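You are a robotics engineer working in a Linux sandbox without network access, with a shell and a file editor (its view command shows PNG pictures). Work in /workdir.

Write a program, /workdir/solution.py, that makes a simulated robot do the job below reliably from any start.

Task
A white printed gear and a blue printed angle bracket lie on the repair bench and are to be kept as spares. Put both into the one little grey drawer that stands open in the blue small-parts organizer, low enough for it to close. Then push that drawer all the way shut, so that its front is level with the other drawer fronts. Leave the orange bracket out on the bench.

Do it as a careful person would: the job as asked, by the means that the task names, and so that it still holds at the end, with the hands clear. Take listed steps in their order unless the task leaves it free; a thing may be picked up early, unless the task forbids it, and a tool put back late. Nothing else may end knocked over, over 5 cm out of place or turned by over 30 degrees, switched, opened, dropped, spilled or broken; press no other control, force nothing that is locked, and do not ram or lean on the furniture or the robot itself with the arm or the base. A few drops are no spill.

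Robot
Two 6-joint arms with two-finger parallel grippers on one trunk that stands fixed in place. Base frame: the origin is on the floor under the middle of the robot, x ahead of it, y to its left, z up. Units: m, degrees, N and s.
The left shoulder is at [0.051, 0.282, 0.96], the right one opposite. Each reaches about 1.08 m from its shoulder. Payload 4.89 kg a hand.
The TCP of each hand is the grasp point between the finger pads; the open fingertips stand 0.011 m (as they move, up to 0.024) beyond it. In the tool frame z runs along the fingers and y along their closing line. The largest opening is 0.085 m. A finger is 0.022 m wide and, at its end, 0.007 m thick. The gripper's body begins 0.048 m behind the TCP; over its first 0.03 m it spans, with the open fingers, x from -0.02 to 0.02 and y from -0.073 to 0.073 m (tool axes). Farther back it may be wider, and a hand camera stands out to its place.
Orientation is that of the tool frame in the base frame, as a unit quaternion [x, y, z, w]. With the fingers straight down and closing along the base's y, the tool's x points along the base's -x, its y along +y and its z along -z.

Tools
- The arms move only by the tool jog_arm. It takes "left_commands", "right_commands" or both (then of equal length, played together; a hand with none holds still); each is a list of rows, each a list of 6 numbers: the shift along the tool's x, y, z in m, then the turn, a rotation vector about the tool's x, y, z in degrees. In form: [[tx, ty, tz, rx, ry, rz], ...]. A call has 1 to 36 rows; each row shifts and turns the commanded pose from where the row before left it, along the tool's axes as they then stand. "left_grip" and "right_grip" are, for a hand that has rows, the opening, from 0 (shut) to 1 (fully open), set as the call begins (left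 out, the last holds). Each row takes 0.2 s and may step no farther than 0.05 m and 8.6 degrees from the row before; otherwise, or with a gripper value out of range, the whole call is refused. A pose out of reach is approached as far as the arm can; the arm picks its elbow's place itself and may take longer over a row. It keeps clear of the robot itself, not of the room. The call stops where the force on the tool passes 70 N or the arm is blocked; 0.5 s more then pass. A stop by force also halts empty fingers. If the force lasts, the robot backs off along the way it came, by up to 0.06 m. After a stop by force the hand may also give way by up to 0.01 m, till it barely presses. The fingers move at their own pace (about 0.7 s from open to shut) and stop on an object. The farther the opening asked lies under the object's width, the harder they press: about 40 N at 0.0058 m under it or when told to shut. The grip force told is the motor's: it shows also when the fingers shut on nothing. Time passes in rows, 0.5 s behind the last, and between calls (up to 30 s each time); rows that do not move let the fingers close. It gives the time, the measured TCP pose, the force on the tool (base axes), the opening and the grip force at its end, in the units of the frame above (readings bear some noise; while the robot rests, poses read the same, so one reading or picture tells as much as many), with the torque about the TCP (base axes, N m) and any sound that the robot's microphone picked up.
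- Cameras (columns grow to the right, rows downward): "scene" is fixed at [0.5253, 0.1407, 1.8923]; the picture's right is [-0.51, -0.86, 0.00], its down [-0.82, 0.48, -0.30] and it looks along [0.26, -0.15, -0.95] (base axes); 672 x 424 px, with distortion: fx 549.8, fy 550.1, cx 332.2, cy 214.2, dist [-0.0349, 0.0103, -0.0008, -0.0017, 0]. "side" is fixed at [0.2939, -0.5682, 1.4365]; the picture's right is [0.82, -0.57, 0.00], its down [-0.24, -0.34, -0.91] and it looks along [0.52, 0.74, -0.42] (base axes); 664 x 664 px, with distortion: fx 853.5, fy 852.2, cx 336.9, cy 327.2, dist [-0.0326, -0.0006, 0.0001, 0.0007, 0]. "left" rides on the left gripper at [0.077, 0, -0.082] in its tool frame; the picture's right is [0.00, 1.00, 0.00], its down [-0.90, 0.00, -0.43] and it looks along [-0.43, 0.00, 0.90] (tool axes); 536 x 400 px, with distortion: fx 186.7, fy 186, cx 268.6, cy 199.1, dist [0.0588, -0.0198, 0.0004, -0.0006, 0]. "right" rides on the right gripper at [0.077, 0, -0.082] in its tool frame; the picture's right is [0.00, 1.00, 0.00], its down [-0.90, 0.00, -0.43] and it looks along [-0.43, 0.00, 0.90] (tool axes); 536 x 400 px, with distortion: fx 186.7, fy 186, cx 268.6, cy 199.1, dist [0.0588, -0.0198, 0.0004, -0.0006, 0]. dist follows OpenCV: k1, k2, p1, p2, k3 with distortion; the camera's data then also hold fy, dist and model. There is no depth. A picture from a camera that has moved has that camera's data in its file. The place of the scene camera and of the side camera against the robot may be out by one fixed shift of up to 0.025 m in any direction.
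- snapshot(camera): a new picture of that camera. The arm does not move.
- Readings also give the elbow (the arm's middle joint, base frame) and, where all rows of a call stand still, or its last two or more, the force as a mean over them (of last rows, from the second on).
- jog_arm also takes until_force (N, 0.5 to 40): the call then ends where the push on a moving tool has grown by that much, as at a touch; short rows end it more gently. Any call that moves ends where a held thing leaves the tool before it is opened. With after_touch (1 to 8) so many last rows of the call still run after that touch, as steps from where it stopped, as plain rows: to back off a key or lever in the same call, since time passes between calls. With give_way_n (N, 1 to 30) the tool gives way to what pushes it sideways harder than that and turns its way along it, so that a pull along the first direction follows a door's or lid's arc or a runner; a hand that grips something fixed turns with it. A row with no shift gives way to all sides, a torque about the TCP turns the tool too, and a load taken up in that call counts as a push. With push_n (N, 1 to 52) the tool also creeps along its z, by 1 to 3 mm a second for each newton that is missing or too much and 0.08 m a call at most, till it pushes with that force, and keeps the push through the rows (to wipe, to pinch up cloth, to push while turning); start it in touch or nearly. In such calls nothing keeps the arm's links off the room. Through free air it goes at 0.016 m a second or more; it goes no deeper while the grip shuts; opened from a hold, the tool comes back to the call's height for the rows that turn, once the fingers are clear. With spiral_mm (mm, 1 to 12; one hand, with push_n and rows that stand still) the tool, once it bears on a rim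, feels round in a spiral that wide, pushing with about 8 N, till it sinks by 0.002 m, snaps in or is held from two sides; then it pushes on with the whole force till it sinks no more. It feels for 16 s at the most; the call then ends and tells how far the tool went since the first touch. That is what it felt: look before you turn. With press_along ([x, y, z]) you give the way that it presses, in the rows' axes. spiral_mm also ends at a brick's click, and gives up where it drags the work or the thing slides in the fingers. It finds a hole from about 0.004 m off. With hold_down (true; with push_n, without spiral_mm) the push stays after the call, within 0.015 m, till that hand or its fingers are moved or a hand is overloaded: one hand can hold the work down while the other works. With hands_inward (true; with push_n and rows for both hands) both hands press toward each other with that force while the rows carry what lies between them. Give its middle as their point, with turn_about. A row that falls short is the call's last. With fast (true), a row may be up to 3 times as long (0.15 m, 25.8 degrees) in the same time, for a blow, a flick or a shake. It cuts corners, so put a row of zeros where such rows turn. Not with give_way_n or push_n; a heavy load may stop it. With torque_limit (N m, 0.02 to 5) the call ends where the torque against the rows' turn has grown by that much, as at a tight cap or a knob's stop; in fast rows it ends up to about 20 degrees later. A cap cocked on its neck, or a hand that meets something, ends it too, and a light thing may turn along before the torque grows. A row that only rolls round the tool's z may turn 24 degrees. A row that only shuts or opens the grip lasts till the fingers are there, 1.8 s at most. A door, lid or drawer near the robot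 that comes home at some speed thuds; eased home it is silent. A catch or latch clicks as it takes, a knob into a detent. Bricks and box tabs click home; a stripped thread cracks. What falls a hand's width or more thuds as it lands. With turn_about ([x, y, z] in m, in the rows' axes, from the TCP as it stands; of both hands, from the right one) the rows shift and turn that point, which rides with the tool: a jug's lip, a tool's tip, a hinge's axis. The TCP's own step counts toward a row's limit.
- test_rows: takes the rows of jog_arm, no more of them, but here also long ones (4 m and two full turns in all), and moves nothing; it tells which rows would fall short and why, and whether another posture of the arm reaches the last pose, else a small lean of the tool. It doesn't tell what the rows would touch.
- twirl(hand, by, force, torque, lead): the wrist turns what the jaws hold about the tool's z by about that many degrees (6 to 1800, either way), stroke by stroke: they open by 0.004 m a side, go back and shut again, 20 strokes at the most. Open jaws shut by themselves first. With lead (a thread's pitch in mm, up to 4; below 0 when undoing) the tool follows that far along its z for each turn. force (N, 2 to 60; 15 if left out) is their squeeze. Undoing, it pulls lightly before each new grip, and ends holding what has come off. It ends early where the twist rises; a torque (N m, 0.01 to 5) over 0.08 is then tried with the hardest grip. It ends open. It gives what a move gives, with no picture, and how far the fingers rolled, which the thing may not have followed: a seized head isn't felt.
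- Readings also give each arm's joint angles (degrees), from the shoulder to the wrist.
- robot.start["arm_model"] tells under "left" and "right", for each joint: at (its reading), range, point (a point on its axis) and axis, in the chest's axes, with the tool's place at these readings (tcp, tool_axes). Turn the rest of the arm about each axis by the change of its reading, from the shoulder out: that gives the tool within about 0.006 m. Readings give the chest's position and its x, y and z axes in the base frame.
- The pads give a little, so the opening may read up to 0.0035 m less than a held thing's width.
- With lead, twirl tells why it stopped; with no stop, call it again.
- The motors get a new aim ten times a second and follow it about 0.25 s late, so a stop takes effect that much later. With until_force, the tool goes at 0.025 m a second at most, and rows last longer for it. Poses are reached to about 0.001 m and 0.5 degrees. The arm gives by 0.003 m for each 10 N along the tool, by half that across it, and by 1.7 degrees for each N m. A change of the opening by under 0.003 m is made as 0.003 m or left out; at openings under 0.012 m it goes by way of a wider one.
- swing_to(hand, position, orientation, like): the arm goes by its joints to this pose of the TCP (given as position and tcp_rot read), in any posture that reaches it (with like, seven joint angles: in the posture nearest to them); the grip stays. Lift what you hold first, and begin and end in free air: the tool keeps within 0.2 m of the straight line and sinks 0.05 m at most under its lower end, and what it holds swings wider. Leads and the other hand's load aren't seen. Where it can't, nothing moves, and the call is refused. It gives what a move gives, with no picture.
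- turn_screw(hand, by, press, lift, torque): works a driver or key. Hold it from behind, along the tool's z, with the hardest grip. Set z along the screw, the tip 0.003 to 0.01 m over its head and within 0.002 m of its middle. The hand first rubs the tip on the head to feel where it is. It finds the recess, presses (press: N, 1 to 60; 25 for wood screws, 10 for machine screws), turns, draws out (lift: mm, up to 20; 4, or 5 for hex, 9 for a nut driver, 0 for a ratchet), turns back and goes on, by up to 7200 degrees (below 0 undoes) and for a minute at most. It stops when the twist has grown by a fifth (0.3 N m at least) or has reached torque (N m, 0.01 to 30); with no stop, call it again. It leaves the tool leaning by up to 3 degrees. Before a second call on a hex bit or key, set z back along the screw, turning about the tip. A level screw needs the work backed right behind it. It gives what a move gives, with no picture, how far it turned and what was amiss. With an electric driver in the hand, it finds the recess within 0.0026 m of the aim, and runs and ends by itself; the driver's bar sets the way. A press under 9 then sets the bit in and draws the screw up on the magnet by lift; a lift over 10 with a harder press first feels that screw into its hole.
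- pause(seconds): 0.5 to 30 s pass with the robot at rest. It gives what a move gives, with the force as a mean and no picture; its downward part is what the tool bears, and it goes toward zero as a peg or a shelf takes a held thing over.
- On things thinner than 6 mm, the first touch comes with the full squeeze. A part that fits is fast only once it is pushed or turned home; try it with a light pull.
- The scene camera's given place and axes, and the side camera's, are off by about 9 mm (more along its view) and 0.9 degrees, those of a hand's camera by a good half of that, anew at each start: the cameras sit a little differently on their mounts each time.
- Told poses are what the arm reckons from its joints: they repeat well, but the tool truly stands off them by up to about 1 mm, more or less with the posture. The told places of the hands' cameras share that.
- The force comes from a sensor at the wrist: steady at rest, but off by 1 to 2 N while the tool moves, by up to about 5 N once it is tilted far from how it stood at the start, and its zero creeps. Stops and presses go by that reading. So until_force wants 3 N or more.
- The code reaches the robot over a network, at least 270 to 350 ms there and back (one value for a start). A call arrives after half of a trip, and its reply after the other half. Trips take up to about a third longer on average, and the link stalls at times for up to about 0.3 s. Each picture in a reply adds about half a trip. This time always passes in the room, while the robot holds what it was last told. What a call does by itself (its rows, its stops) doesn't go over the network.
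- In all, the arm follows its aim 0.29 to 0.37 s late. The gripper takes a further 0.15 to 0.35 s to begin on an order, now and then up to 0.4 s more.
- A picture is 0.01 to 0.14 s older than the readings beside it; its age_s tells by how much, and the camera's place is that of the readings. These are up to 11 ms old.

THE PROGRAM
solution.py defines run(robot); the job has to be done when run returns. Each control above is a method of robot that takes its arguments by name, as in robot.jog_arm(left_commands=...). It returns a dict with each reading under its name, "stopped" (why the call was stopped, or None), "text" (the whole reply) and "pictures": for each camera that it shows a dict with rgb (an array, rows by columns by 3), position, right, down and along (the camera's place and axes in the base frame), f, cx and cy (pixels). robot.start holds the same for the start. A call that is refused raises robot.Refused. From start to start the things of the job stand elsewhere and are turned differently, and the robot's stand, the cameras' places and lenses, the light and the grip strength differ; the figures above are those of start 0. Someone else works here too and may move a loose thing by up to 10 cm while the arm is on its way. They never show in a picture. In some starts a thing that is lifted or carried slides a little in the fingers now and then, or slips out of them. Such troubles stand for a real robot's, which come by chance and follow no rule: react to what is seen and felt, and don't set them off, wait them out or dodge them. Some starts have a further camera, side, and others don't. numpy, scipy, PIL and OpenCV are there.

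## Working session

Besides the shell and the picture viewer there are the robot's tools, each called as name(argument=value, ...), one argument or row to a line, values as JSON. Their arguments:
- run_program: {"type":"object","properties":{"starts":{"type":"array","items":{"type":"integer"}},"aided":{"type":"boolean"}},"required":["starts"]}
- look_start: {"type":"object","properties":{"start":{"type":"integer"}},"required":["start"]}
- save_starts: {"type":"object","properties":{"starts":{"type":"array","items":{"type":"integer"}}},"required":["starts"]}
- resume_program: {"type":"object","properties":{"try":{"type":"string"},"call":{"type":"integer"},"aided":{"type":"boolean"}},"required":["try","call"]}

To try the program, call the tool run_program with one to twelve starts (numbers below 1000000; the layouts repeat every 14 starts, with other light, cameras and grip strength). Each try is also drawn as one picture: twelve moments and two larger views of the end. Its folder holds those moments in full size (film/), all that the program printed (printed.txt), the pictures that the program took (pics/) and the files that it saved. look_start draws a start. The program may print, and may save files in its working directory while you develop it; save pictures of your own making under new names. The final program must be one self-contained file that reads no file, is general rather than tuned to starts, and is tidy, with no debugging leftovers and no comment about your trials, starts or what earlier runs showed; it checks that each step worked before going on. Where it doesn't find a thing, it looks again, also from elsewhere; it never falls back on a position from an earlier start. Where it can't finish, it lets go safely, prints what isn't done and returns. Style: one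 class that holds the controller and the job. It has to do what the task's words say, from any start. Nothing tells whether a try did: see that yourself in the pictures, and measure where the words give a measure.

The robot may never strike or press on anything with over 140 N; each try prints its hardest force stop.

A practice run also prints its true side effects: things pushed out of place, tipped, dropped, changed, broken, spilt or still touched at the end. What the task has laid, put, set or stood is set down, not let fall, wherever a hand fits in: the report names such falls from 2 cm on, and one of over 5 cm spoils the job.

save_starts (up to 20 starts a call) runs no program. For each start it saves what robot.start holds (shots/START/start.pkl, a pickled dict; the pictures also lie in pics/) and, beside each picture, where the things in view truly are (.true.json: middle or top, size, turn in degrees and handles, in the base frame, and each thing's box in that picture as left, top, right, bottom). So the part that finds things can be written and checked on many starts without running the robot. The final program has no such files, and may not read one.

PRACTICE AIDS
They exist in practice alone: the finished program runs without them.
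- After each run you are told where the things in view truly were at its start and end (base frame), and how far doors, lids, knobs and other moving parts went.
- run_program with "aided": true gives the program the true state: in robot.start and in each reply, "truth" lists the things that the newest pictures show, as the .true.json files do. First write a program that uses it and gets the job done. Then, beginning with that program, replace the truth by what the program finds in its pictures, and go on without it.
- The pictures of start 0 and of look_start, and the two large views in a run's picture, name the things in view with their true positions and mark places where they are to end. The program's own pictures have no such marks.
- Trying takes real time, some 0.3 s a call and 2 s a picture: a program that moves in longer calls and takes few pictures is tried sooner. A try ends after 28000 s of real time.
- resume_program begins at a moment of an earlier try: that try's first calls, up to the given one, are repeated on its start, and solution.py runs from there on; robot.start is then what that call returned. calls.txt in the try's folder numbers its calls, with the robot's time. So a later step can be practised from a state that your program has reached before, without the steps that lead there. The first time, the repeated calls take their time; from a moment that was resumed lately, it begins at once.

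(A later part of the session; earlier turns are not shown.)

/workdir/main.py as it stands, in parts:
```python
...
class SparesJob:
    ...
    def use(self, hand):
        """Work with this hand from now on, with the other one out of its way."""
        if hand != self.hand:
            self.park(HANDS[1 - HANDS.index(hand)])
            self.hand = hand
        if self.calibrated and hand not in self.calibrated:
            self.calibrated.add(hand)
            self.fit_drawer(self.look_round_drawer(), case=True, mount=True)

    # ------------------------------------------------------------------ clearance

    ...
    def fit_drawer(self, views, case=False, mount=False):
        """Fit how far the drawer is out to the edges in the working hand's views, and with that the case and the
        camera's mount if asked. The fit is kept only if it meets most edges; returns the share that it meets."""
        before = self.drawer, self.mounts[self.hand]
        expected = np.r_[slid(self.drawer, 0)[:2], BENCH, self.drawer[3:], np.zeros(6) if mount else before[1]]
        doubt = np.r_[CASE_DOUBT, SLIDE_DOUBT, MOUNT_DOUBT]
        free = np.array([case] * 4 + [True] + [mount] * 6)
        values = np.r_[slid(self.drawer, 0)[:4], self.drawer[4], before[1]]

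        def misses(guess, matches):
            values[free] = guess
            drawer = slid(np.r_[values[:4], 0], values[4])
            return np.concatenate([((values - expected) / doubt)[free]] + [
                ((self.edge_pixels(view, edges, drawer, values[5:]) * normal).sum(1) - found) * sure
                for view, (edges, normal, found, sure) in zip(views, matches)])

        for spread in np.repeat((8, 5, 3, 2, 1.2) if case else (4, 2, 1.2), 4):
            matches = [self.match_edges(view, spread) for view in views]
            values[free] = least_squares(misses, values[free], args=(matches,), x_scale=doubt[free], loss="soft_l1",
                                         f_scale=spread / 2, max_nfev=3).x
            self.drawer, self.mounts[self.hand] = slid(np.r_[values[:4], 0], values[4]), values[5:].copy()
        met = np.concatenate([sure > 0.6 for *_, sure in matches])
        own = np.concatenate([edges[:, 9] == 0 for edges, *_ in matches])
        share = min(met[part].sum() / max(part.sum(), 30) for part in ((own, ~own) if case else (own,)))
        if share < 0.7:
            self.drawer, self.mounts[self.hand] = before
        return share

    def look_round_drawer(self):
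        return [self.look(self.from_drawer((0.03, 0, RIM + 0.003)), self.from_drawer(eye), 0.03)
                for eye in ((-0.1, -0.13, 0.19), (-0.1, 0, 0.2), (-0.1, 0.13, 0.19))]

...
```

```bash
cd /workdir && cat dev_tail.py && cat build.sh key.sh && ls runs && cut -c1-200 runs/011_start4/out.txt | head -120
```

```text
import pickle, sys, time, traceback
OUT, LOG = [], []
SEED, DROPS, DROP_BACK, DROP_LAST, DROP_TILT = 0, {}, (0.04, 0.16), (0.0, 0.06), 25
FORCE, SKIP = None, 0
#SCENARIO
np.set_printoptions(precision=4, suppress=True, linewidth=200)


def note(*a):
    OUT.append(' '.join(map(str, a)))


class Logged(SparesJob):
    truth = None

    def t(self):
        return f"[{self.state['time_s']:.0f}]"

    def snapshot(self, camera):
        r = self.robot.snapshot(camera=camera)
        self.truth = r.get('truth')
        chain = [f.name for f in traceback.extract_stack()[:-1] if not f.name.startswith('<')][-4:]
        LOG.append(dict(tag='/'.join(chain), cam=camera, pic=r['pictures'][camera], truth=r.get('truth'), drawer=self.drawer,
                        mounts=dict(self.mounts), state={k: v for k, v in self.state.items() if k not in ('pictures', 'truth', 'arm_model')}))
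        note('   pic', len(LOG) - 1, camera, chain[-3:])
        return make_view(camera, r['pictures'][camera])

    def jog(self, rows, opening=None, **options):
        super().jog(rows, opening, **options)
        s, h = self.state, self.hand
        heard = [l for l in s['text'].split('\n') if 'sound' in l or 'heard' in l]
        caller = [f.name for f in traceback.extract_stack()[:-1] if not f.name.startswith('<')][-4:]
        note('  ', self.t(), h[0], '/'.join(caller), len(rows), options or '', self.pose().round(4), 'w', s[h + '_width'], 'F', s[h + '_wrist_force'],
             'STOP ' + s['stopped'][:90] if s['stopped'] else '', heard or '')

    def true_of(self, name):
        return [t for t in self.truth or [] if t['name'] == name]

    def fit_drawer(self, views, case=False, mount=False):
        t0 = time.process_time()
        share = super().fit_drawer(views, case, mount)
        err = ''
        for d in self.true_of('spare drawer'):
            ax = -np.array(d['axis'])
            true = np.array([*(np.array(d['handles'][0]) + ax * 0.024)[:2], 0.9, heading(ax), d['now']])
            err = f'err {self.drawer - true}'
        note('fit_drawer', len(views), case, mount, 'share %.2f' % share, self.drawer, self.mounts[self.hand], err, '%.1fs' % (time.process_time() - t0))
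        return share

    def fit(self, model, views, near, half):
        t0 = time.process_time()
        thing = super().fit(model, views, near, half)
        true = [(t['centre'], t['yaw'], t['tilt']) for t in self.true_of('printed ' + model.name)]
        note('FIT', model.name, thing and ([r is thing.rest for r in model.rests].index(True), thing.origin, round(heading(thing.axes[:, 0])), 'D', self.to_drawer(thing.origin)),
             'true', true, '%.1fs' % (time.process_time() - t0))
        return thing

    def blobs(self, model, view, middle, half):
        found = super().blobs(model, view, middle, half)
        note('blobs', model.name, view.camera, [p[:2].round(3).tolist() for p in found])
        return found

    def plan(self, thing):
        t0 = time.process_time()
        p = super().plan(thing)
        note('PLAN', p and (p.hand, p.grasp.pose.round(3), p.grasp.width, round(p.grasp.cost, 2), '->', self.to_drawer(p.place.pose[:3]).round(3), round(wrap(p.place.pose[3] - self.drawer[3])), p.place.pose[4], round(p.place.cost, 2)),
             '%.1fs' % (time.process_time() - t0))
        if self.clutter:
            LOG.append(dict(tag='clutter', filled=np.packbits(self.clutter.distance < 0), corner=self.clutter.corner, spots=self.clutter.free_spots))
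        return p

    def viewpoint(self, target, eye, margin):
        t0 = time.process_time()
        pose = super().viewpoint(target, eye, margin)
        if pose is None:
            note('NO VIEWPOINT', target, eye)
        else:
            note('   view off', (carried(pose, self.arms[self.hand].camera_place[None])[0] - eye).round(3), '%.1fs' % (time.process_time() - t0))
        return pose

    def attempt(self, step, *arguments):
        def traced(*a):
            try:
                return step(*a)
            except Exception:
                note('Error', traceback.format_exc()[-500:])
                raise
        return super().attempt(step if step == self.let_go else traced, *arguments)

    drops = None
    forced = 0

    def plans(self, hand, thing, choose_place, release_tilts, extra):
        near, far = self.nearest_first(self.drawer)
        if FORCE and thing.model.name not in self.__dict__.setdefault('moved', set()):
            want = dict(far_drawer=(far, self.drawer_place), far_bench=(far, self.bench_place), near_bench=(near, self.bench_place))[FORCE]
            if (hand, choose_place) != want and self.clutter:
                return []
            found = super().plans(hand, thing, choose_place, release_tilts, extra)
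            self.moved.add(thing.model.name)
            return found
        return super().plans(hand, thing, choose_place, release_tilts, extra)

    def drawer_guesses(self):
        for k, guess in enumerate(super().drawer_guesses()):
            note('Trace guess', k, guess)
            if k >= SKIP:
                yield guess

    def carry(self, thing, grasp, place):
        if self.drops is None:
            self.rng = np.random.default_rng(int(self.robot.start['pictures']['scene']['rgb'].sum()) + SEED)
            self.drops = dict(DROPS)
        name = thing.model.name
        if self.drops.get(name, 0) > 0 and not self.in_drawer(grasp.pose[:3]):
            self.drops[name] -= 1
            held = in_hand(thing, self.pose())
            self.move(grasp.above, step=0.015)
            if not self.holding:
                return middle_of(thing)
            a, b = self.unwound(self.hand, grasp.above), self.unwound(self.hand, place.above)
            far = max(apart(a, b), 0.01)
            f = np.clip(1 - self.rng.uniform(*(DROP_BACK if self.drops[name] else DROP_LAST)) / far, 0, 1)
            goal = a + f * (b - a)
            goal[4] += self.rng.uniform(0, DROP_TILT)
            goal[2] += BENCH + 0.09 - carried(goal, placed(held))[:, 2].min()
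            self.travel(goal, held)
            spot = carried(self.pose(), middle_of(held)[None])[0]
            self.holding = False
            self.grip(self.width() + 0.02)
            note('Trace DROPPED', name, self.to_drawer(spot), goal[4])
            return spot
        return super().carry(thing, grasp, place)

    def still_there(self, thing):
        ok = super().still_there(thing)
        note('still_there', ok, [(t['centre']) for t in self.true_of('printed ' + thing.model.name)])
        return ok


def run(robot):
    try:
        Logged(robot).run()
    except Exception:
        note(traceback.format_exc())
        print(traceback.format_exc()[-600:])
    finally:
        open('out.txt', 'w').write('\n'.join(OUT))
        pickle.dump(LOG, open('log.pkl', 'wb'))
cd /workdir; cat main.py dev_tail.py | sed "s/^#SCENARIO/$1/" > solution.py; python -c "import solution"
for d in "$@"; do echo "=== $d"; grep -E "^(fit_drawer|FIT|PLAN|still_there False|NO VIEW|Trace|blobs)|STOP|sound|heard|Error" $d/out.txt | sed -E 's/np.float64//g; s/array//g; s/ +/ /g; s/stopped in row ([0-9]+) \([a-z]+ hand\): /r\1 /; s/the force on the tool changed by as much as was asked.*/FORCE/' | cut -c1-${W:-200}; done
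002_start0
003_start0
004_start1
004_start13
004_start2
004_start3
004_start4
004_start6
004_start7
005_start10
005_start11
005_start12
005_start20
005_start21
005_start3
005_start5
005_start8
005_start9
006_start0
006_start2
007_start1
007_start3
007_start4
007_start5
007_start6
007_start7
008_start10
008_start11
008_start12
008_start13
008_start20
008_start21
008_start22
008_start23
008_start24
008_start25
008_start8
008_start9
009_start0
009_start1
009_start13
009_start3
009_start5
009_start6
010_start13
010_start2
010_start3
010_start5
011_start13
011_start4
011_start8
Trace guess 0 [ 0.8497  0.1329 -0.3733]
   [2] l drawer_guesses/park/travel/move 4  [0.4592 0.4197 1.2303 0.     0.    ] w 0.0852 F [0.6, -0.7, -0.7]  
   [5] r drawer_guesses/park/travel/move 9  [ 0.4598 -0.4202  1.23   -0.1146 -0.0001] w 0.0852 F [0.3, 0.4, 0.2]  
   pic 0 scene ['find_drawer', 'drawer_guesses', 'drawer_guesses']
   pic 1 side ['find_drawer', 'drawer_guesses', 'drawer_guesses']
Trace guess 1 [0.8511 0.1134 1.76  ]
Trace guess 2 [ 0.8603  0.1089 16.0866]
   [10] l find_drawer/drawer_guesses/drawer_guesses/move 7  [  0.5582   0.1883   1.2301 -24.9138  24.6845] w 0.0852 F [0.7, 1.5, -2.9]  
   pic 2 left ['find_drawer', 'drawer_guesses', 'drawer_guesses']
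Trace guess 3 [ 0.8437  0.1446 -1.8667]
   view off [ 0. -0.  0.] 0.1s
   [13] l find_drawer/look/travel/move 7  [ 0.7926  0.1335  1.1443 -9.6963 10.1535] w 0.0852 F [0.8, 0.7, -1.4]  
   pic 3 left ['traced', 'find_drawer', 'look']
fit_drawer 1 True True share 0.90 [ 0.8583  0.1429  0.9    -0.3218  0.13  ] [-0.      0.0003 -0.0024  0.0047 -0.0011 -0.0008] err [ 0.0083 -0.0031 -0.     -0.3218 -0.    ] 0.3s
   view off [ 0. -0.  0.] 0.0s
   [17] l look_round_drawer/look/travel/move 7  [ 0.8414  0.0793  1.0579 38.2809 30.1506] w 0.0852 F [-0.1, 1.7, -1.2]  
   pic 4 left ['find_drawer', 'look_round_drawer', 'look']
   view off [ 0. -0.  0.] 0.1s
   [19] l look_round_drawer/look/travel/move 5  [ 0.8572  0.1543  1.0497  6.4843 19.951 ] w 0.0852 F [0.2, 0.7, -1.5]  
   pic 5 left ['find_drawer', 'look_round_drawer', 'look']
   view off [ 0. -0.  0.] 0.1s
   [22] l look_round_drawer/look/travel/move 7  [  0.8392   0.203    1.0574 -41.7603  30.1681] w 0.0852 F [1.7, 1.3, -2.9]  
   pic 6 left ['find_drawer', 'look_round_drawer', 'look']
fit_drawer 4 True True share 0.92 [ 0.8504  0.1463  0.9001 -0.0874  0.1304] [ 0.0027 -0.0052 -0.0081  0.0085 -0.0025 -0.0037] err [ 0.0004  0.0003  0.0001 -0.0874  0.0004] 0.9s
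blobs gear scene [[0.601, 0.016], [0.645, -0.431], [0.72, 0.265], [0.746, -0.176], [0.751, -0.362], [0.691, -0.366], [0.526, -0.518], [0.645, -0.562]]
   view off [ 0. -0.  0.] 0.1s
   [27] l look_over/look/travel/move 8  [  0.5793   0.0257   1.0908 -25.5428  -0.1625] w 0.0852 F [0.7, -0.1, -0.4]  
   pic 7 left ['find', 'look_over', 'look']
blobs gear left [[0.602, 0.039]]
   view off [ 0. -0.  0.] 0.1s
   [31] l inspect_bench/look/travel/move 12  [ 0.6164  0.0309  1.025  56.6623  9.7979] w 0.0852 F [0.0, 0.1, -0.2]  
   pic 8 left ['find', 'inspect_bench', 'look']
   view off [-0.023  0.01   0.   ] 0.1s
   [34] l inspect_bench/look/travel/move 4  [ 0.6526  0.0827  1.009  72.7748 -9.845 ] w 0.0852 F [0.0, -0.4, -0.4]  
   pic 9 left ['find', 'inspect_bench', 'look']
   view off [ 0. -0.  0.] 0.1s
   [40] l inspect_bench/look/travel/move 24  [   0.6171    0.035     1.0245 -103.4564   10.0537] w 0.0852 F [0.2, -0.2, -0.3]  
   pic 10 left ['find', 'inspect_bench', 'look']
FIT gear (0, array([0.6034, 0.0378, 0.9001]), 0, 'D', array([-0.2469, -0.1089,  0.    ])) true [([0.603, 0.037, 0.909], 14.0, 0)] 0.6s
PLAN ('right', array([ 0.603,  0.038,  0.933, 30.   ,  0.   ]), 0.018, np.float64(0.06), '->', array([-0.167, -0.009,  0.033]), 0, np.float64(0.0), np.float64(0.5)) 0.8s
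   [46] l use/park/travel/move 14  [0.4602 0.4197 1.2307 0.2292 0.2292] w 0.0852 F [-0.3, -1.3, -0.5]  
   view off [0. 0. 0.] 0.0s
   [51] r look_round_drawer/look/travel/move 17  [ 0.8263  0.0899  1.0575 42.9456 29.7601] w 0.0852 F [0.9, -0.3, 0.0]  
   pic 12 right ['use', 'look_round_drawer', 'look']
   view off [-0.022 -0.011  0.   ] 0.0s
   [54] r look_round_drawer/look/travel/move 5  [ 0.8326  0.1552  1.0682 11.0175 30.3758] w 0.0852 F [1.3, -1.0, 0.8]  
   pic 13 right ['use', 'look_round_drawer', 'look']
   view off [-0.049 -0.07   0.   ] 0.0s
   [56] r look_round_drawer/look/travel/move 3  [ 0.8118  0.1973  1.0768 -5.0421 40.0301] w 0.0852 F [2.1, -1.9, 1.4]  
   pic 14 right ['use', 'look_round_drawer', 'look']
fit_drawer 3 True True share 0.92 [0.8512 0.1446 0.9    0.1271 0.1299] [-0.0004  0.0018  0.0006  0.0052 -0.0002 -0.001 ] err [ 0.0012 -0.0014  0.      0.1271 -0.0001] 0.7s
   [60] r stow/pick/travel/move 8  [ 0.6031  0.0389  1.0184 29.7965  0.0589] w 0.0364 F [0.4, 0.4, 0.6]  
   [64] r stow/pick/ease/move 15 {'until_force': 5} [ 0.6037  0.0365  0.9475 29.7965  0.0589] w 0.0364 F [-0.1, 0.3, 0.6]  
   [67] r stow/pick/ease/move 10 {'until_force': 3.5} [ 0.6033  0.0371  0.9339 30.2691 -0.2512] w 0.0364 F [0.1, 0.4, 0.9]  
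   pic 15 right ['pick', 'still_there', 'still_there']
still_there True [[0.603, 0.037, 0.909]]
   [70] r traced/stow/pick/grip 1  [ 0.6033  0.0371  0.9341 30.2691 -0.2512] w 0.0172 F [0.1, 0.3, 1.4]  
   [72] r stow/carry/carry/move 6  [ 0.6029  0.038   1.0175 30.2684  0.302 ] w 0.0 F [-0.1, 0.6, -0.1] STOP stopped in row 7 (right hand): the held thing left the tool; the commanded pose is now the [
   [74] r stow/carry/carry/move 1  [ 0.6037  0.0377  1.0175 29.7965  0.0589] w 0.0 F [-0.4, 0.3, 0.1]  
   [78] r use/park/travel/move 14  [ 0.4607 -0.4195  1.2319  0.2288  0.1139] w 0.0848 F [0.2, 0.8, 0.3]  
   view off [ 0. -0.  0.] 0.1s
   [81] l look_over/look/travel/move 11  [  0.5816   0.0464   1.0903 -23.4289  -0.089 ] w 0.0852 F [-0.4, 1.0, -0.5]  
   pic 16 left ['find', 'look_over', 'look']
blobs gear left [[0.602, 0.041]]
   view off [ 0. -0.  0.] 0.1s
   [85] l inspect_bench/look/travel/move 11  [ 0.6155  0.0338  1.0253 56.8071 10.0026] w 0.0852 F [-0.5, -0.2, -0.3]  
   pic 17 left ['find', 'inspect_bench', 'look']
   view off [-0.023  0.01   0.   ] 0.1s
   [88] l inspect_bench/look/travel/move 4  [ 0.6519  0.0863  1.0093 72.8434 -9.636 ] w 0.0852 F [-0.3, -0.7, 0.1]  
   pic 18 left ['find', 'inspect_bench', 'look']
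   view off [ 0. -0.  0.] 0.1s
   [95] l inspect_bench/look/travel/move 24  [   0.6162    0.0368    1.0249 -103.4467   10.2847] w 0.0852 F [0.5, -0.3, -0.7]  
   pic 19 left ['find', 'inspect_bench', 'look']
FIT gear (0, array([0.6037, 0.0403, 0.9   ]), 0, 'D', array([-0.2478, -0.1037,  0.    ])) true [([0.603, 0.04, 0.909], 11.0, 0)] 0.6s
PLAN ('left', array([  0.601,   0.042,   0.935, -30.   ,  10.   ]), 0.018, np.float64(0.55), '->', array([ 0.083, -0.   ,  0.047]), 0, np.float64(25.0), np.float64(1.31)) 3.9s
   [103] l stow/pick/travel/move 10  [  0.6016   0.0418   1.0193 -29.7804   9.9899] w 0.036 F [0.7, 0.4, -1.4]  
   [107] l stow/pick/ease/move 15 {'until_force': 5} [  0.6016   0.0418   0.9491 -30.323    9.8678] w 0.036 F [0.8, 0.3, -0.7]  
   [110] l stow/pick/ease/move 10 {'until_force': 3.5} [  0.6014   0.0419   0.935  -29.7901  10.0193] w 0.036 F [0.3, -0.1, -0.3]  
   pic 21 left ['pick', 'still_there', 'still_there']
still_there False [[0.674, 0.101, 0.909]]
   [113] l traced/stow/pick/move 6  [  0.6009   0.0423   1.019  -29.7804   9.9899] w 0.036 F [0.4, 0.3, -1.6]  
   view off [ 0. -0.  0.] 0.1s
   [115] l look_over/look/travel/move 2  [  0.5812   0.0489   1.0907 -23.6533   0.2243] w 0.0852 F [-0.4, -0.6, -0.7]  
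   pic 22 left ['find', 'look_over', 'look']
blobs gear left [[0.671, 0.101]]
   view off [ 0. -0.  0.] 0.1s
   [120] l inspect_bench/look/travel/move 12  [ 0.686   0.0957  1.0249 63.8997 10.0005] w 0.0852 F [-0.5, 0.0, -0.5]  
   pic 23 left ['find', 'inspect_bench', 'look']
   view off [-0.024  0.007  0.   ] 0.1s
   [122] l inspect_bench/look/travel/move 4  [ 0.7156  0.1509  1.0085 79.6486 -9.9465] w 0.0852 F [-0.3, -0.6, -0.7]  
   pic 24 left ['find', 'inspect_bench', 'look']
   view off [ 0. -0.  0.] 0.1s
   [129] l inspect_bench/look/travel/move 24  [  0.6857   0.0985   1.0259 -96.4354   9.9166] w 0.0852 F [0.4, 0.1, -1.2]  
   pic 25 left ['find', 'inspect_bench', 'look']
FIT gear (0, array([0.674 , 0.1009, 0.9   ]), 0, 'D', array([-0.1774, -0.0433,  0.    ])) true [([0.674, 0.101, 0.909], 11.0, 0)] 0.6s
PLAN ('left', array([  0.671,   0.102,   0.935, -15.   ,  10.   ]), 0.018, np.float64(0.55), '->', array([0.083, 0.   , 0.047]), 0, np.float64(25.0), np.float64(1.31)) 4.1s
   [138] l stow/pick/travel/move 11  [  0.6715   0.1012   1.019  -14.9985   9.9597] w 0.036 F [1.1, 0.2, -1.1]  
   [142] l stow/pick/ease/move 15 {'until_force': 5} [  0.6718   0.101    0.9491 -14.9985   9.9597] w 0.036 F [-0.4, 0.5, -0.6]  
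   [145] l stow/pick/ease/move 10 {'until_force': 3.5} [  0.671    0.1012   0.935  -14.9985   9.9597] w 0.036 F [0.5, 0.1, -1.1]  
   pic 27 left ['pick', 'still_there', 'still_there']
still_there True [[0.674, 0.101, 0.909]]
   [147] l traced/stow/pick/grip 1  [  0.671    0.1012   0.9352 -14.9985   9.9597] w 0.018 F [0.3, 0.1, -0.6]  
   [150] l stow/carry/carry/move 6  [  0.6711   0.1017   1.0189 -14.9985   9.9597] w 0.018 F [0.7, 0.3, -2.3]  
   [153] l carry/carry/travel/move 8  [ 0.8946  0.1449  1.0249  0.1368 25.182 ] w 0.018 F [-0.1, 1.1, -3.2]  
   [157] l carry/carry/ease/move 16 {'until_force': 5} [ 0.929   0.1447  0.9563  0.1368 25.182 ] w 0.018 F [0.1, 0.9, -2.0]  
   [160] l carry/carry/ease/move 10 {'until_force': 3.5} [ 0.9341  0.144   0.9471  0.1368 25.182 ] w 0.018 F [0.6, 0.5, -1.8] STOP stopped in row 11 (left hand): the force on the tool changed by as mu
   [162] l carry/carry/release/grip 1  [ 0.9341  0.144   0.9474  0.1368 25.182 ] w 0.0276 F [0.6, 0.5, -1.6]  
   [164] l carry/carry/release/move 6  [ 0.8944  0.1442  1.0245  0.1368 25.182 ] w 0.0276 F [0.2, 1.5, -2.7]  
   view off [ 0. -0.  0.] 0.1s
   [169] l inspect_drawer/look/travel/move 16  [   0.8593    0.1592    1.0098 -257.0873   -0.1246] w 0.0848 F [-0.6, 0.2, -0.6]  
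   pic 28 left ['find', 'inspect_drawer', 'look']
   view off [ 0.025 -0.004  0.   ] 0.1s
   [171] l inspect_drawer/look/travel/move 3  [   0.8643    0.2078    1.008  -241.1806   -0.1389] w 0.0848 F [-0.6, -0.7, -0.7]  
   pic 29 left ['find', 'inspect_drawer', 'look']
   view off [ 0.   -0.    0.03] 0.1s
   [173] l inspect_drawer/look/travel/move 3  [   0.8553    0.2437    1.0181 -241.2902  -19.9374] w 0.0848 F [0.9, 0.3, -1.5]  
   pic 30 left ['find', 'inspect_drawer', 'look']
fit_drawer 3 False False share 0.77 [0.85   0.1446 0.9    0.1271 0.1312] [ 0.0027 -0.0052 -0.0081  0.0085 -0.0025 -0.0037] err [ 0.     -0.0014  0.      0.1271  0.0013] 0.2s
FIT gear (0, array([0.9412, 0.1437, 0.908 ]), 0, 'D', array([ 0.0912, -0.001 ,  0.008 ])) true [([0.942, 0.143, 0.917], 25.0, 0)] 0.8s
blobs bracket scene [[0.697, -0.023], [0.846, -0.494], [0.936, -0.494], [0.834, -0.57]]
```

```bash
cd /workdir && cut -c1-220 runs/011_start4/out.txt | sed -n 120,200p; W=220 bash key.sh runs/011_start13
```

```text
blobs bracket scene [[0.697, -0.023], [0.846, -0.494], [0.936, -0.494], [0.834, -0.57]]
   view off [ 0. -0.  0.] 0.1s
   [180] l look_over/look/travel/move 18  [ 0.6812  0.0069  1.09   -9.0612 -0.0362] w 0.0848 F [0.4, 0.3, -0.7]  
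   pic 31 left ['find', 'look_over', 'look']
blobs bracket left [[0.699, 0.003]]
   view off [ 0. -0.  0.] 0.1s
   [184] l inspect_bench/look/travel/move 9  [ 0.7135 -0.0049  1.0246 57.3445  9.9085] w 0.0848 F [-0.3, 0.2, -0.4]  
   pic 32 left ['find', 'inspect_bench', 'look']
   view off [-0.023  0.01   0.   ] 0.1s
   [186] l inspect_bench/look/travel/move 4  [  0.7498   0.0467   1.0091  72.7814 -10.3238] w 0.0848 F [-0.6, -0.2, -0.4]  
   pic 33 left ['find', 'inspect_bench', 'look']
   view off [ 0. -0.  0.] 0.1s
   [193] l inspect_bench/look/travel/move 24  [   0.714    -0.0005    1.0241 -103.1294    9.9674] w 0.0848 F [0.1, -0.4, -1.0]  
   pic 34 left ['find', 'inspect_bench', 'look']
FIT bracket (0, array([0.6988, 0.0004, 0.9   ]), 68, 'D', array([-0.1515, -0.1438,  0.    ])) true [([0.698, 0.0, 0.918], 69.0, 0), ([0.62, -0.1, 0.918], 180.0, 0)] 0.3s
PLAN ('right', array([  0.711,   0.023,   0.944, -21.519,  10.   ]), 0.008, np.float64(0.12), '->', array([-0.172,  0.012,  0.044]), 60, np.float64(10.0), np.float64(0.51)) 0.5s
   [199] l use/park/travel/move 14  [0.4584 0.4184 1.2308 0.0002 0.2292] w 0.0848 F [-0.2, -0.5, -0.6]  
   [203] r stow/pick/travel/move 14  [  0.7113   0.0237   1.0203 -21.5115  10.0333] w 0.026 F [0.6, -0.7, 1.1]  
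   [206] r stow/pick/ease/move 13 {'until_force': 5} [  0.7114   0.0235   0.9585 -21.5115  10.0333] w 0.026 F [0.5, -0.3, 1.1]  
   [210] r stow/pick/ease/move 10 {'until_force': 3.5} [  0.7113   0.0237   0.9438 -21.5115  10.0333] w 0.026 F [0.3, -0.2, 1.3]  
   pic 36 right ['pick', 'still_there', 'still_there']
still_there True [[0.698, 0.0, 0.918], [0.62, -0.1, 0.918]]
   [212] r traced/stow/pick/grip 1  [  0.7114   0.0237   0.9439 -21.5115  10.0333] w 0.008 F [0.2, -0.2, 1.2]  
   [214] r stow/carry/carry/move 6  [  0.7111   0.0236   1.0205 -21.5115  10.0333] w 0.008 F [0.1, -0.3, 0.4]  
   [216] r carry/carry/travel/move 11  [ 0.693   0.0992  1.031  25.1554  9.7234] w 0.0 F [0.6, -0.5, 0.5] STOP stopped in row 7 (right hand): the held thing left the tool; the commanded pose is now the 
   [221] r use/park/travel/move 16  [ 0.46   -0.4197  1.2293 -0.1146 -0.0002] w 0.0848 F [0.3, 1.3, 0.0]  
   view off [ 0. -0.  0.] 0.1s
   [224] l look_over/look/travel/move 11  [  0.6771   0.0845   1.0903 -17.2486  -0.2437] w 0.0848 F [-0.4, 0.4, -0.5]  
   pic 37 left ['find', 'look_over', 'look']
blobs bracket left [[0.724, 0.05]]
   view off [ 0. -0.  0.] 0.1s
   [228] l inspect_bench/look/travel/move 11  [ 0.7388  0.0427  1.0261 60.9011  9.9745] w 0.0848 F [-0.2, 0.7, -0.5]  
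   pic 38 left ['find', 'inspect_bench', 'look']
   view off [-0.024  0.008  0.   ] 0.1s
   [231] l inspect_bench/look/travel/move 4  [  0.7711   0.0975   1.0093  77.122  -10.1232] w 0.0848 F [-0.2, 0.0, -0.8]  
   pic 39 left ['find', 'inspect_bench', 'look']
   view off [ 0. -0.  0.] 0.1s
   [237] l inspect_bench/look/travel/move 24  [  0.7394   0.0469   1.0245 -99.0943  10.0697] w 0.0848 F [0.3, 1.1, -0.5]  
   pic 40 left ['find', 'inspect_bench', 'look']
FIT bracket (0, array([0.725 , 0.0489, 0.9   ]), 80, 'D', array([-0.1253, -0.0954,  0.    ])) true [([0.724, 0.048, 0.918], 80.0, 0), ([0.62, -0.1, 0.918], 180.0, 0)] 0.3s
PLAN ('left', array([ 0.731,  0.074,  0.945, -9.586, 15.   ]), 0.008, np.float64(0.11), '->', array([0.036, 0.01 , 0.053]), 0, np.float64(15.0), np.float64(0.87)) 1.6s
   [243] l stow/pick/travel/move 12  [ 0.7306  0.0747  1.0212 -9.8316 14.9899] w 0.0256 F [0.7, 0.9, -1.8]  
   [247] l stow/pick/ease/move 13 {'until_force': 5} [ 0.7316  0.0746  0.9577 -9.3652 14.8724] w 0.0256 F [0.6, 1.4, -1.6]  
   [250] l stow/pick/ease/move 9 {'until_force': 3.5} [ 0.7317  0.0746  0.9446 -9.3652 14.8724] w 0.0256 F [1.0, 1.0, -1.0]  
   pic 42 left ['pick', 'still_there', 'still_there']
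still_there True [[0.724, 0.048, 0.918], [0.62, -0.1, 0.918]]
   [253] l traced/stow/pick/grip 1  [ 0.7317  0.0747  0.9447 -9.8329 14.8767] w 0.008 F [0.9, 1.6, -1.0]  
   [255] l stow/carry/carry/move 6  [ 0.731   0.0743  1.0203 -9.2655 14.9961] w 0.008 F [0.7, 0.7, -2.1]  
   [258] l carry/carry/travel/move 8  [ 0.8857  0.1545  1.0295 -0.2573 15.061 ] w 0.008 F [0.1, 0.7, -1.8]  
   [262] l carry/carry/ease/move 14 {'until_force': 5} [ 0.8862  0.1539  0.964   0.1439 15.1745] w 0.008 F [0.6, 0.6, -1.4]  
   [265] l carry/carry/ease/move 11 {'until_force': 3.5} [ 0.886   0.1549  0.9532  0.1287 15.0606] w 0.008 F [-0.2, 0.8, 0.0] STOP stopped in row 11 (left hand): the force on the tool changed by as much as was asked; the
   [267] l carry/carry/release/grip 1  [ 0.886   0.1548  0.9532  0.1287 15.0606] w 0.018 F [0.4, 0.5, -1.2]  
   [269] l carry/carry/release/move 6  [ 0.8854  0.1551  1.0304  0.1287 15.0606] w 0.018 F [0.4, 0.9, -1.6]  
   view off [ 0. -0.  0.] 0.0s
   [273] l inspect_drawer/look/travel/move 15  [   0.8586    0.1591    1.0083 -257.0158   -0.2322] w 0.0852 F [-0.2, 0.3, 0.4]  
   pic 43 left ['find', 'inspect_drawer', 'look']
   view off [ 0.025 -0.004  0.   ] 0.0s
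   [276] l inspect_drawer/look/travel/move 3  [   0.8632    0.2077    1.0088 -241.3381   -0.2155] w 0.0852 F [-0.8, -0.3, -0.1]  
   pic 44 left ['find', 'inspect_drawer', 'look']
   view off [ 0.   -0.    0.03] 0.0s
   [278] l inspect_drawer/look/travel/move 3  [   0.8539    0.2432    1.0175 -241.2865  -19.8789] w 0.0852 F [1.2, 0.9, -1.7]  
   pic 45 left ['find', 'inspect_drawer', 'look']
fit_drawer 3 False False share 0.78 [0.8498 0.1446 0.9    0.1271 0.1313] [ 0.0027 -0.0052 -0.0081  0.0085 -0.0025 -0.0037] err [-0.0002 -0.0014  0.      0.1271  0.0014] 0.2s
FIT bracket (0, array([0.8818, 0.1284, 0.908 ]), 92, 'D', array([ 0.0319, -0.0163,  0.008 ])) true [([0.883, 0.128, 0.926], 90.0, 0)] 0.2s
   [284] l shut_drawer/push_drawer/travel/move 18  [ 0.7839  0.1447  1.0205  0.0589 29.7967] w 0.0 F [1.1, 2.2, -2.5]  
   [288] l shut_drawer/push_drawer/ease/move 15 {'until_force': 5} [ 0.7839  0.1445  0.948   0.1406 30.2691] w 0.0 F [1.2, 1.6, -2.4]  
   [291] l shut_drawer/push_drawer/ease/move 9 {'until_force': 3.5} [ 0.784   0.1445  0.9359  0.1921 29.7962] w 0.0 F [1.3, 1.6, -1.9]  
   [298] l traced/shut_drawer/push_drawer/move 27 {'until_force': 15} [ 0.9152  0.145   0.9334  0.1922 29.656 ] w 0.0 F [0.0, 2.1, -3.0]  
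   [300] l traced/shut_drawer/push_drawer/move 8 {'until_force': 12} [ 0.9307  0.1447  0.9348  0.1406 30.3797] w 0.0 F [-0.1, 1.7, -2.4]  
   [303] l traced/shut_drawer/push_drawer/move 22 {'until_force': 7} [ 0.9341  0.1449  0.9343  0.1406 30.2691] w 0.0 F [-0.5, 1.7, -2.4] STOP stopped in row 11 (left hand): the force on the tool changed by as much as was
   [305] l traced/shut_drawer/push_drawer/move 3  [ 0.8945  0.1449  0.936   0.1994 29.908 ] w 0.0 F [1.2, 1.7, -2.3]  
   [307] l traced/shut_drawer/push_drawer/move 5  [ 0.8634  0.1449  1.0194  0.1919 29.907 ] w 0.0 F [1.2, 2.1, -2.9]  
   view off [-0.025  0.004  0.   ] 0.0s
   [309] l shut_drawer/look/travel/move 4  [ 0.9076  0.127   1.0401 22.885  20.1248] w 0.0852 F [-0.4, 1.3, -2.1]  
   pic 46 left ['traced', 'shut_drawer', 'look']
   view off [-0.025  0.004  0.   ] 0.0s
   [312] l shut_drawer/look/travel/move 5  [ 0.9136  0.1933  1.0403 -8.6732 19.843 ] w 0.0852 F [0.3, 0.8, -2.3]  
   pic 47 left ['traced', 'shut_drawer', 'look']
fit_drawer 2 True False share 0.93 [ 0.9803  0.146   0.9005 -0.1926 -0.0002] [ 0.0027 -0.0052 -0.0081  0.0085 -0.0025 -0.0037] err [ 0.0003  0.      0.0005 -0.1926 -0.0002] 0.3s
   [317] l let_go/park/travel/move 14  [ 0.4607  0.4213  1.2301 -0.1146 -0.2292] w 0.0852 F [0.2, 0.5, -0.5]  
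=== runs/011_start13
Trace guess 0 [ 0.6091 0.6576 46.4178]
Trace guess 1 [ 0.6061 0.6555 46.8475]
Trace guess 2 [ 0.6011 0.6592 46.2632]
Trace guess 3 [ 1.1927 -0.1353 38.8185]
fit_drawer 1 True True share 0.20 [ 1.2402 -0.1613 0.9 38.8185 0.13 ] [0. 0. 0. 0. 0. 0.] err [ 0.6362 -0.8304 0. -6.1815 0. ] 0.3s
fit_drawer 1 True True share 0.21 [ 1.2402 -0.1813 0.9 38.8185 0.13 ] [0. 0. 0. 0. 0. 0.] err [ 0.6362 -0.8504 0. -6.1815 0. ] 0.2s
fit_drawer 1 True True share 0.20 [ 1.2402 -0.1413 0.9 38.8185 0.13 ] [0. 0. 0. 0. 0. 0.] err [ 0.6362 -0.8104 0. -6.1815 0. ] 0.2s
fit_drawer 1 True True share 0.22 [ 1.2202 -0.1613 0.9 38.8185 0.13 ] [0. 0. 0. 0. 0. 0.] err [ 0.6162 -0.8304 0. -6.1815 0. ] 0.3s
fit_drawer 1 True True share 0.20 [ 1.2202 -0.1813 0.9 38.8185 0.13 ] [0. 0. 0. 0. 0. 0.] err [ 0.6162 -0.8504 0. -6.1815 0. ] 0.2s
fit_drawer 1 True True share 0.23 [ 1.2202 -0.1413 0.9 38.8185 0.13 ] [0. 0. 0. 0. 0. 0.] err [ 0.6162 -0.8104 0. -6.1815 0. ] 0.2s
fit_drawer 1 True True share 0.11 [ 1.2602 -0.1613 0.9 38.8185 0.13 ] [0. 0. 0. 0. 0. 0.] err [ 0.6562 -0.8304 0. -6.1815 0. ] 0.2s
fit_drawer 1 True True share 0.18 [ 1.2602 -0.1813 0.9 38.8185 0.13 ] [0. 0. 0. 0. 0. 0.] err [ 0.6562 -0.8504 0. -6.1815 0. ] 0.2s
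fit_drawer 1 True True share 0.11 [ 1.2602 -0.1413 0.9 38.8185 0.13 ] [0. 0. 0. 0. 0. 0.] err [ 0.6562 -0.8104 0. -6.1815 0. ] 0.2s
Trace guess 4 [ 0.5994 0.6752 45.3333]
fit_drawer 1 True True share 0.85 [ 0.6034 0.6752 0.9 44.8789 0.1305] [-0. 0.0007 -0.0142 -0.0064 0.0006 0.0004] err [-0.0006 0.0062 -0. -0.1211 0.0005] 0.2s
fit_drawer 4 True True share 0.88 [ 0.6038 0.6683 0.9 45.1482 0.1307] [-0.0057 -0.0022 -0.0171 -0.0048 0.0012 -0.0021] err [-0.0003 -0.0007 0. 0.1482 0.0007] 0.9s
blobs gear scene [[0.527, 0.56], [0.416, 0.665], [0.727, 0.414], [0.839, 0.305]]
blobs gear left [[0.524, 0.565], [0.41, 0.663]]
FIT gear (0, ([0.5256, 0.5674, 0.9 ]), 0, 'D', ([-0.1267, -0.0157, 0. ])) true [([0.525, 0.568, 0.909], 158.0, 0)] 0.7s
PLAN None 0.1s
Error Traceback (most recent call last):
 raise RuntimeError(f"there is no clear way to take the {model.name}")
RuntimeError: there is no clear way to take the gear
blobs bracket scene [[0.499, 0.444]]
blobs bracket left [[0.498, 0.452]]
FIT bracket (0, ([0.4948, 0.4498, 0.9 ]), 47, 'D', ([-0.2318, -0.0768, 0. ])) true [([0.494, 0.449, 0.918], 46.0, 0), ([0.607, 0.325, 0.918], -135.0, 0)] 0.3s
PLAN ('right', ([ 0.501, 0.456, 0.932, 47.19 , 40. ]), 0.04, (3.69), '->', ([-0.209, -0.031, 0.032]), 20, (40.0), (1.08)) 0.5s
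fit_drawer 3 True True share 0.93 [ 0.5997 0.6602 0.9 45.2941 0.13 ] [-0. 0.0002 -0.0009 0.0007 0.0009 0.0024] err [-0.0043 -0.0088 -0. 0.2941 -0. ] 0.7s
blobs bracket left [[0.497, 0.452]]
FIT bracket (0, ([0.4947, 0.4499, 0.9 ]), 47, 'D', ([-0.2233, -0.0734, 0. ])) true [([0.494, 0.449, 0.918], 46.0, 0), ([0.607, 0.325, 0.918], -135.0, 0)] 0.3s
PLAN ('left', ([ 0.513, 0.469, 0.945, -42.898, 20. ]), 0.008, (0.45), '->', ([0.086, 0.01 , 0.056]), 0, (30.0), (1.22)) 3.2s
 [149] l carry/carry/ease/move 10 {'until_force': 3.5} [ 0.6516 0.7272 0.9562 45.6106 30.0496] w 0.0079 F [0.4, 0.6, 2.0] STOP r9 FORCE
fit_drawer 3 False False share 0.76 [ 0.6057 0.6662 0.9 45.2941 0.1215] [-0.0057 -0.0022 -0.0171 -0.0048 0.0012 -0.0021] err [ 0.0016 -0.0028 -0. 0.2941 -0.0085] 0.2s
FIT bracket (0, ([0.6773, 0.7128, 0.908 ]), 138, 'D', ([ 0.0835, -0.0182, 0.008 ])) true [([0.675, 0.713, 0.926], 137.0, 0), ([0.607, 0.325, 0.918], -135.0, 0)] 0.3s
blobs gear scene [[0.528, 0.56], [0.417, 0.665], [0.728, 0.414], [0.839, 0.305]]
blobs gear left [[0.524, 0.566]]
FIT gear (0, ([0.5257, 0.5679, 0.9 ]), 0, 'D', ([-0.1261, -0.0123, 0. ])) true [([0.525, 0.568, 0.909], 158.0, 0)] 0.6s
PLAN ('left', ([ 0.525, 0.567, 0.934, 30. , 5. ]), 0.018, (0.46), '->', ([0.033, 0.008, 0.042]), 0, (5.0), (7.76)) 8.4s
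 [216] l carry/carry/ease/move 10 {'until_force': 3.5} [ 0.6227 0.6942 0.9438 45.3451 5.0083] w 0.0176 F [-1.0, 0.7, 1.3] STOP r9 FORCE
fit_drawer 3 False False share 0.79 [ 0.6058 0.6664 0.9 45.2941 0.1213] [-0.0057 -0.0022 -0.0171 -0.0048 0.0012 -0.0021] err [ 0.0018 -0.0026 -0. 0.2941 -0.0087] 0.2s
FIT gear (0, ([0.6235, 0.6946, 0.908 ]), 0, 'D', ([0.0324, 0.0073, 0.008 ])) true [([0.624, 0.695, 0.917], 174.0, 0)] 0.8s
fit_drawer 2 True False share 0.95 [ 0.6942 0.7589 0.8999 45.0407 0.0023] [-0.0057 -0.0022 -0.0171 -0.0048 0.0012 -0.0021] err [-0.0009 -0.0012 -0.0001 0.0407 0.0005] 0.3s
 [286] l traced/shut_drawer/push_drawer/move 23 {'until_force': 7} [ 0.6642 0.729 0.934 44.8384 29.748 ] w 0.0 F [-0.5, 0.4, 1.1] STOP r17 FORCE
fit_drawer 2 True False share 0.93 [ 0.6955 0.7604 0.9 44.9616 0.0001] [-0.0057 -0.0022 -0.0171 -0.0048 0.0012 -0.0021] err [-0.0006 -0.0006 0. -0.0384 0.0001] 0.3s
```

```bash
cd /workdir && python - <<'E'
s=open('main.py').read()
s=s.replace("self.fit_drawer(self.look_round_drawer(), case=True, mount=True)\n\n    # ---","self.fit_drawer(self.look_round_drawer(), mount=True)\n\n    # ---")
s=s.replace("for spread in np.repeat((8, 5, 3, 2, 1.2) if case else (4, 2, 1.2), 4):","for spread in np.repeat((8, 5, 3, 2, 1.2) if case or mount else (4, 2, 1.2), 4):")
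s=s.replace("for part in ((own, ~own) if case else (own,)))","for part in ((own, ~own) if case or mount else (own,)))")
open('main.py','w').write(s)
E
grep -n "case or mount\|look_round_drawer()" main.py; bash build.sh "FORCE, SKIP = 'far_bench', 0"
```

```text
412:            self.fit_drawer(self.look_round_drawer(), mount=True)
652:        for spread in np.repeat((8, 5, 3, 2, 1.2) if case or mount else (4, 2, 1.2), 4):
659:        share = min(met[part].sum() / max(part.sum(), 30) for part in ((own, ~own) if case or mount else (own,)))
693:                    if self.fit_drawer([overview, *self.look_round_drawer()], case=True, mount=True) > 0.75:
```

run_program(
  starts=[13,8,1],
  aided=true,
)

```text
start 13: the program ran to its end; ended at 285 s after 111 calls; force stops 0; side effects: none; picture: runs/012_start13/film.png
truly, at the start (base frame, m): printed gear middle [0.525, 0.568, 0.909], turned 158.0 degrees; spare compartment top [0.663, 0.728, 0.908], turned -45.0 degrees; printed bracket middle [0.494, 0.449, 0.918], turned 46.0 degrees; spare drawer middle [0.673, 0.738, 0.925], slid to 0.13 (shut 0.0, open 0.16); pliers middle [0.372, 0.644, 0.908], turned 25.0 degrees; printed bracket middle [0.607, 0.325, 0.918], turned -135.0 degrees
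truly, at the end (base frame, m): printed gear middle [0.722, 0.788, 0.917], turned 175.0 degrees; spare compartment top [0.755, 0.82, 0.908], turned -45.0 degrees; printed bracket middle [0.771, 0.813, 0.926], turned 137.0 degrees; spare drawer middle [0.765, 0.83, 0.925], slid to -0.0 (shut 0.0, open 0.16); printed bracket middle [0.607, 0.325, 0.918], turned -135.0 degrees; pliers middle [0.372, 0.644, 0.908], turned 25.0 degrees; new brass nozzle middle [0.693, 0.283, 0.904], turned -135.0 degrees
truly, parts that move: spare drawer slides from 0 (shut) to 160 (open) mm: 130 at the start, -0 to 130 on the way, -0 at the end; spring drawer slides from 0 (shut) to 160 (open) mm: 0 at the start, 0 to 0 on the way, 0 at the end; desiccant drawer slides from 0 (shut) to 160 (open) mm: 0 at the start, 0 to 0 on the way, 0 at the end; pulley drawer slides from 0 (shut) to 160 (open) mm: 0 at the start, 0 to 0 on the way, 0 at the end; board drawer slides from 0 (shut) to 160 (open) mm: 0 at the start, 0 to 0 on the way, 0 at the end; saver drawer slides from 0 (shut) to 160 (open) mm: 0 at the start, 0 to 0 on the way, 0 at the end; bearing drawer slides from 0 (shut) to 160 (open) mm: 0 at the start, 0 to 0 on the way, 0 at the end; thumbwheel drawer slides from 0 (shut) to 160 (open) mm: 0 at the start, 0 to 0 on the way, 0 at the end
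Trouble: there is no clear way to take the gear
Done: the gear and the bracket are in the drawer, and it is shut.

start 8: the program ran to its end; ended at 318 s after 121 calls; force stops 0; side effects: none; picture: runs/012_start8/film.png
truly, at the start (base frame, m): printed gear middle [0.625, -0.071, 0.909], turned 139.0 degrees; spare compartment top [0.934, -0.004, 0.908], turned -90.0 degrees; printed bracket middle [0.717, -0.164, 0.918], turned -140.0 degrees; spare drawer middle [0.947, -0.004, 0.925], slid to 0.13 (shut 0.0, open 0.16); printed bracket middle [0.697, -0.25, 0.918], turned 180.0 degrees; new brass nozzle middle [0.64, -0.34, 0.904], turned 180.0 degrees; pliers middle [0.668, 0.142, 0.908], turned -20.0 degrees; wire brush middle [0.643, -0.483, 0.918], turned 178.0 degrees
truly, at the end (base frame, m): printed gear middle [1.071, -0.004, 0.917], turned 155.0 degrees; printed bracket middle [1.013, 0.011, 0.926], turned -90.0 degrees; spare drawer middle [1.077, -0.004, 0.925], slid to -0.0 (shut 0.0, open 0.16); wire brush middle [0.643, -0.483, 0.918], turned 178.0 degrees; cross screwdriver middle [0.65, 0.4, 0.915], turned -75.0 degrees; new brass nozzle middle [0.64, -0.34, 0.904], turned 180.0 degrees; printed bracket middle [0.697, -0.25, 0.918], turned 180.0 degrees; hex key set middle [0.65, 0.65, 0.914], turned -90.0 degrees
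truly, parts that move: spare drawer slides from 0 (shut) to 160 (open) mm: 130 at the start, -0 to 130 on the way, -0 at the end; spring drawer slides from 0 (shut) to 160 (open) mm: 0 at the start, 0 to 0 on the way, 0 at the end; pulley drawer slides from 0 (shut) to 160 (open) mm: 0 at the start, 0 to 0 on the way, 0 at the end; desiccant drawer slides from 0 (shut) to 160 (open) mm: 0 at the start, 0 to 0 on the way, 0 at the end; board drawer slides from 0 (shut) to 160 (open) mm: 0 at the start, 0 to 0 on the way, 0 at the end; saver drawer slides from 0 (shut) to 160 (open) mm: 0 at the start, 0 to 0 on the way, 0 at the end; bearing drawer slides from 0 (shut) to 160 (open) mm: 0 at the start, 0 to 0 on the way, 0 at the end; thumbwheel drawer slides from 0 (shut) to 160 (open) mm: 0 at the start, 0 to 0 on the way, 0 at the end
Done: the gear and the bracket are in the drawer, and it is shut.

start 1: the program ran to its end; ended at 228 s after 90 calls; force stops 0; side effects: none; picture: runs/012_start1/film.png
truly, at the start (base frame, m): printed gear middle [-0.014, 0.67, 0.909], turned 66.0 degrees; spare compartment top [0.004, 0.984, 0.908], turned 0.0 degrees; printed bracket middle [0.276, 0.68, 0.918], turned -151.0 degrees; spare drawer middle [0.004, 0.997, 0.925], slid to 0.13 (shut 0.0, open 0.16); wire brush middle [0.483, 0.693, 0.918], turned -92.0 degrees; worn brass nozzle middle [0.42, 0.8, 0.974], turned 0.0 degrees; new brass nozzle middle [0.34, 0.69, 0.904], turned -90.0 degrees; ball bearing middle [0.68, 0.7, 0.903], turned -90.0 degrees; belt pulley middle [0.76, 0.67, 0.908], turned -90.0 degrees; printed bracket middle [0.189, 0.7, 0.918], turned -90.0 degrees
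truly, at the end (base frame, m): printed gear middle [0.004, 1.122, 0.917], turned -52.0 degrees; printed bracket middle [0.02, 1.063, 0.926], turned -180.0 degrees; spare drawer middle [0.004, 1.127, 0.925], slid to -0.0 (shut 0.0, open 0.16); wire brush middle [0.483, 0.693, 0.918], turned -92.0 degrees
truly, parts that move: spare drawer slides from 0 (shut) to 160 (open) mm: 130 at the start, -0 to 130 on the way, -0 at the end; spring drawer slides from 0 (shut) to 160 (open) mm: 0 at the start, 0 to 0 on the way, 0 at the end; desiccant drawer slides from 0 (shut) to 160 (open) mm: 0 at the start, 0 to 0 on the way, 0 at the end; pulley drawer slides from 0 (shut) to 160 (open) mm: 0 at the start, 0 to 0 on the way, 0 at the end; board drawer slides from 0 (shut) to 160 (open) mm: 0 at the start, 0 to 0 on the way, 0 at the end; saver drawer slides from 0 (shut) to 160 (open) mm: 0 at the start, 0 to 0 on the way, 0 at the end; bearing drawer slides from 0 (shut) to 160 (open) mm: 0 at the start, 0 to 0 on the way, 0 at the end; hot end drawer slides from 0 (shut) to 370 (open) mm: 0 at the start, 0 to 0 on the way, 0 at the end
Trouble: there is no clear way to take the gear
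Trouble: there is no clear way to take the bracket
Done: the gear and the bracket are in the drawer, and it is shut.
```

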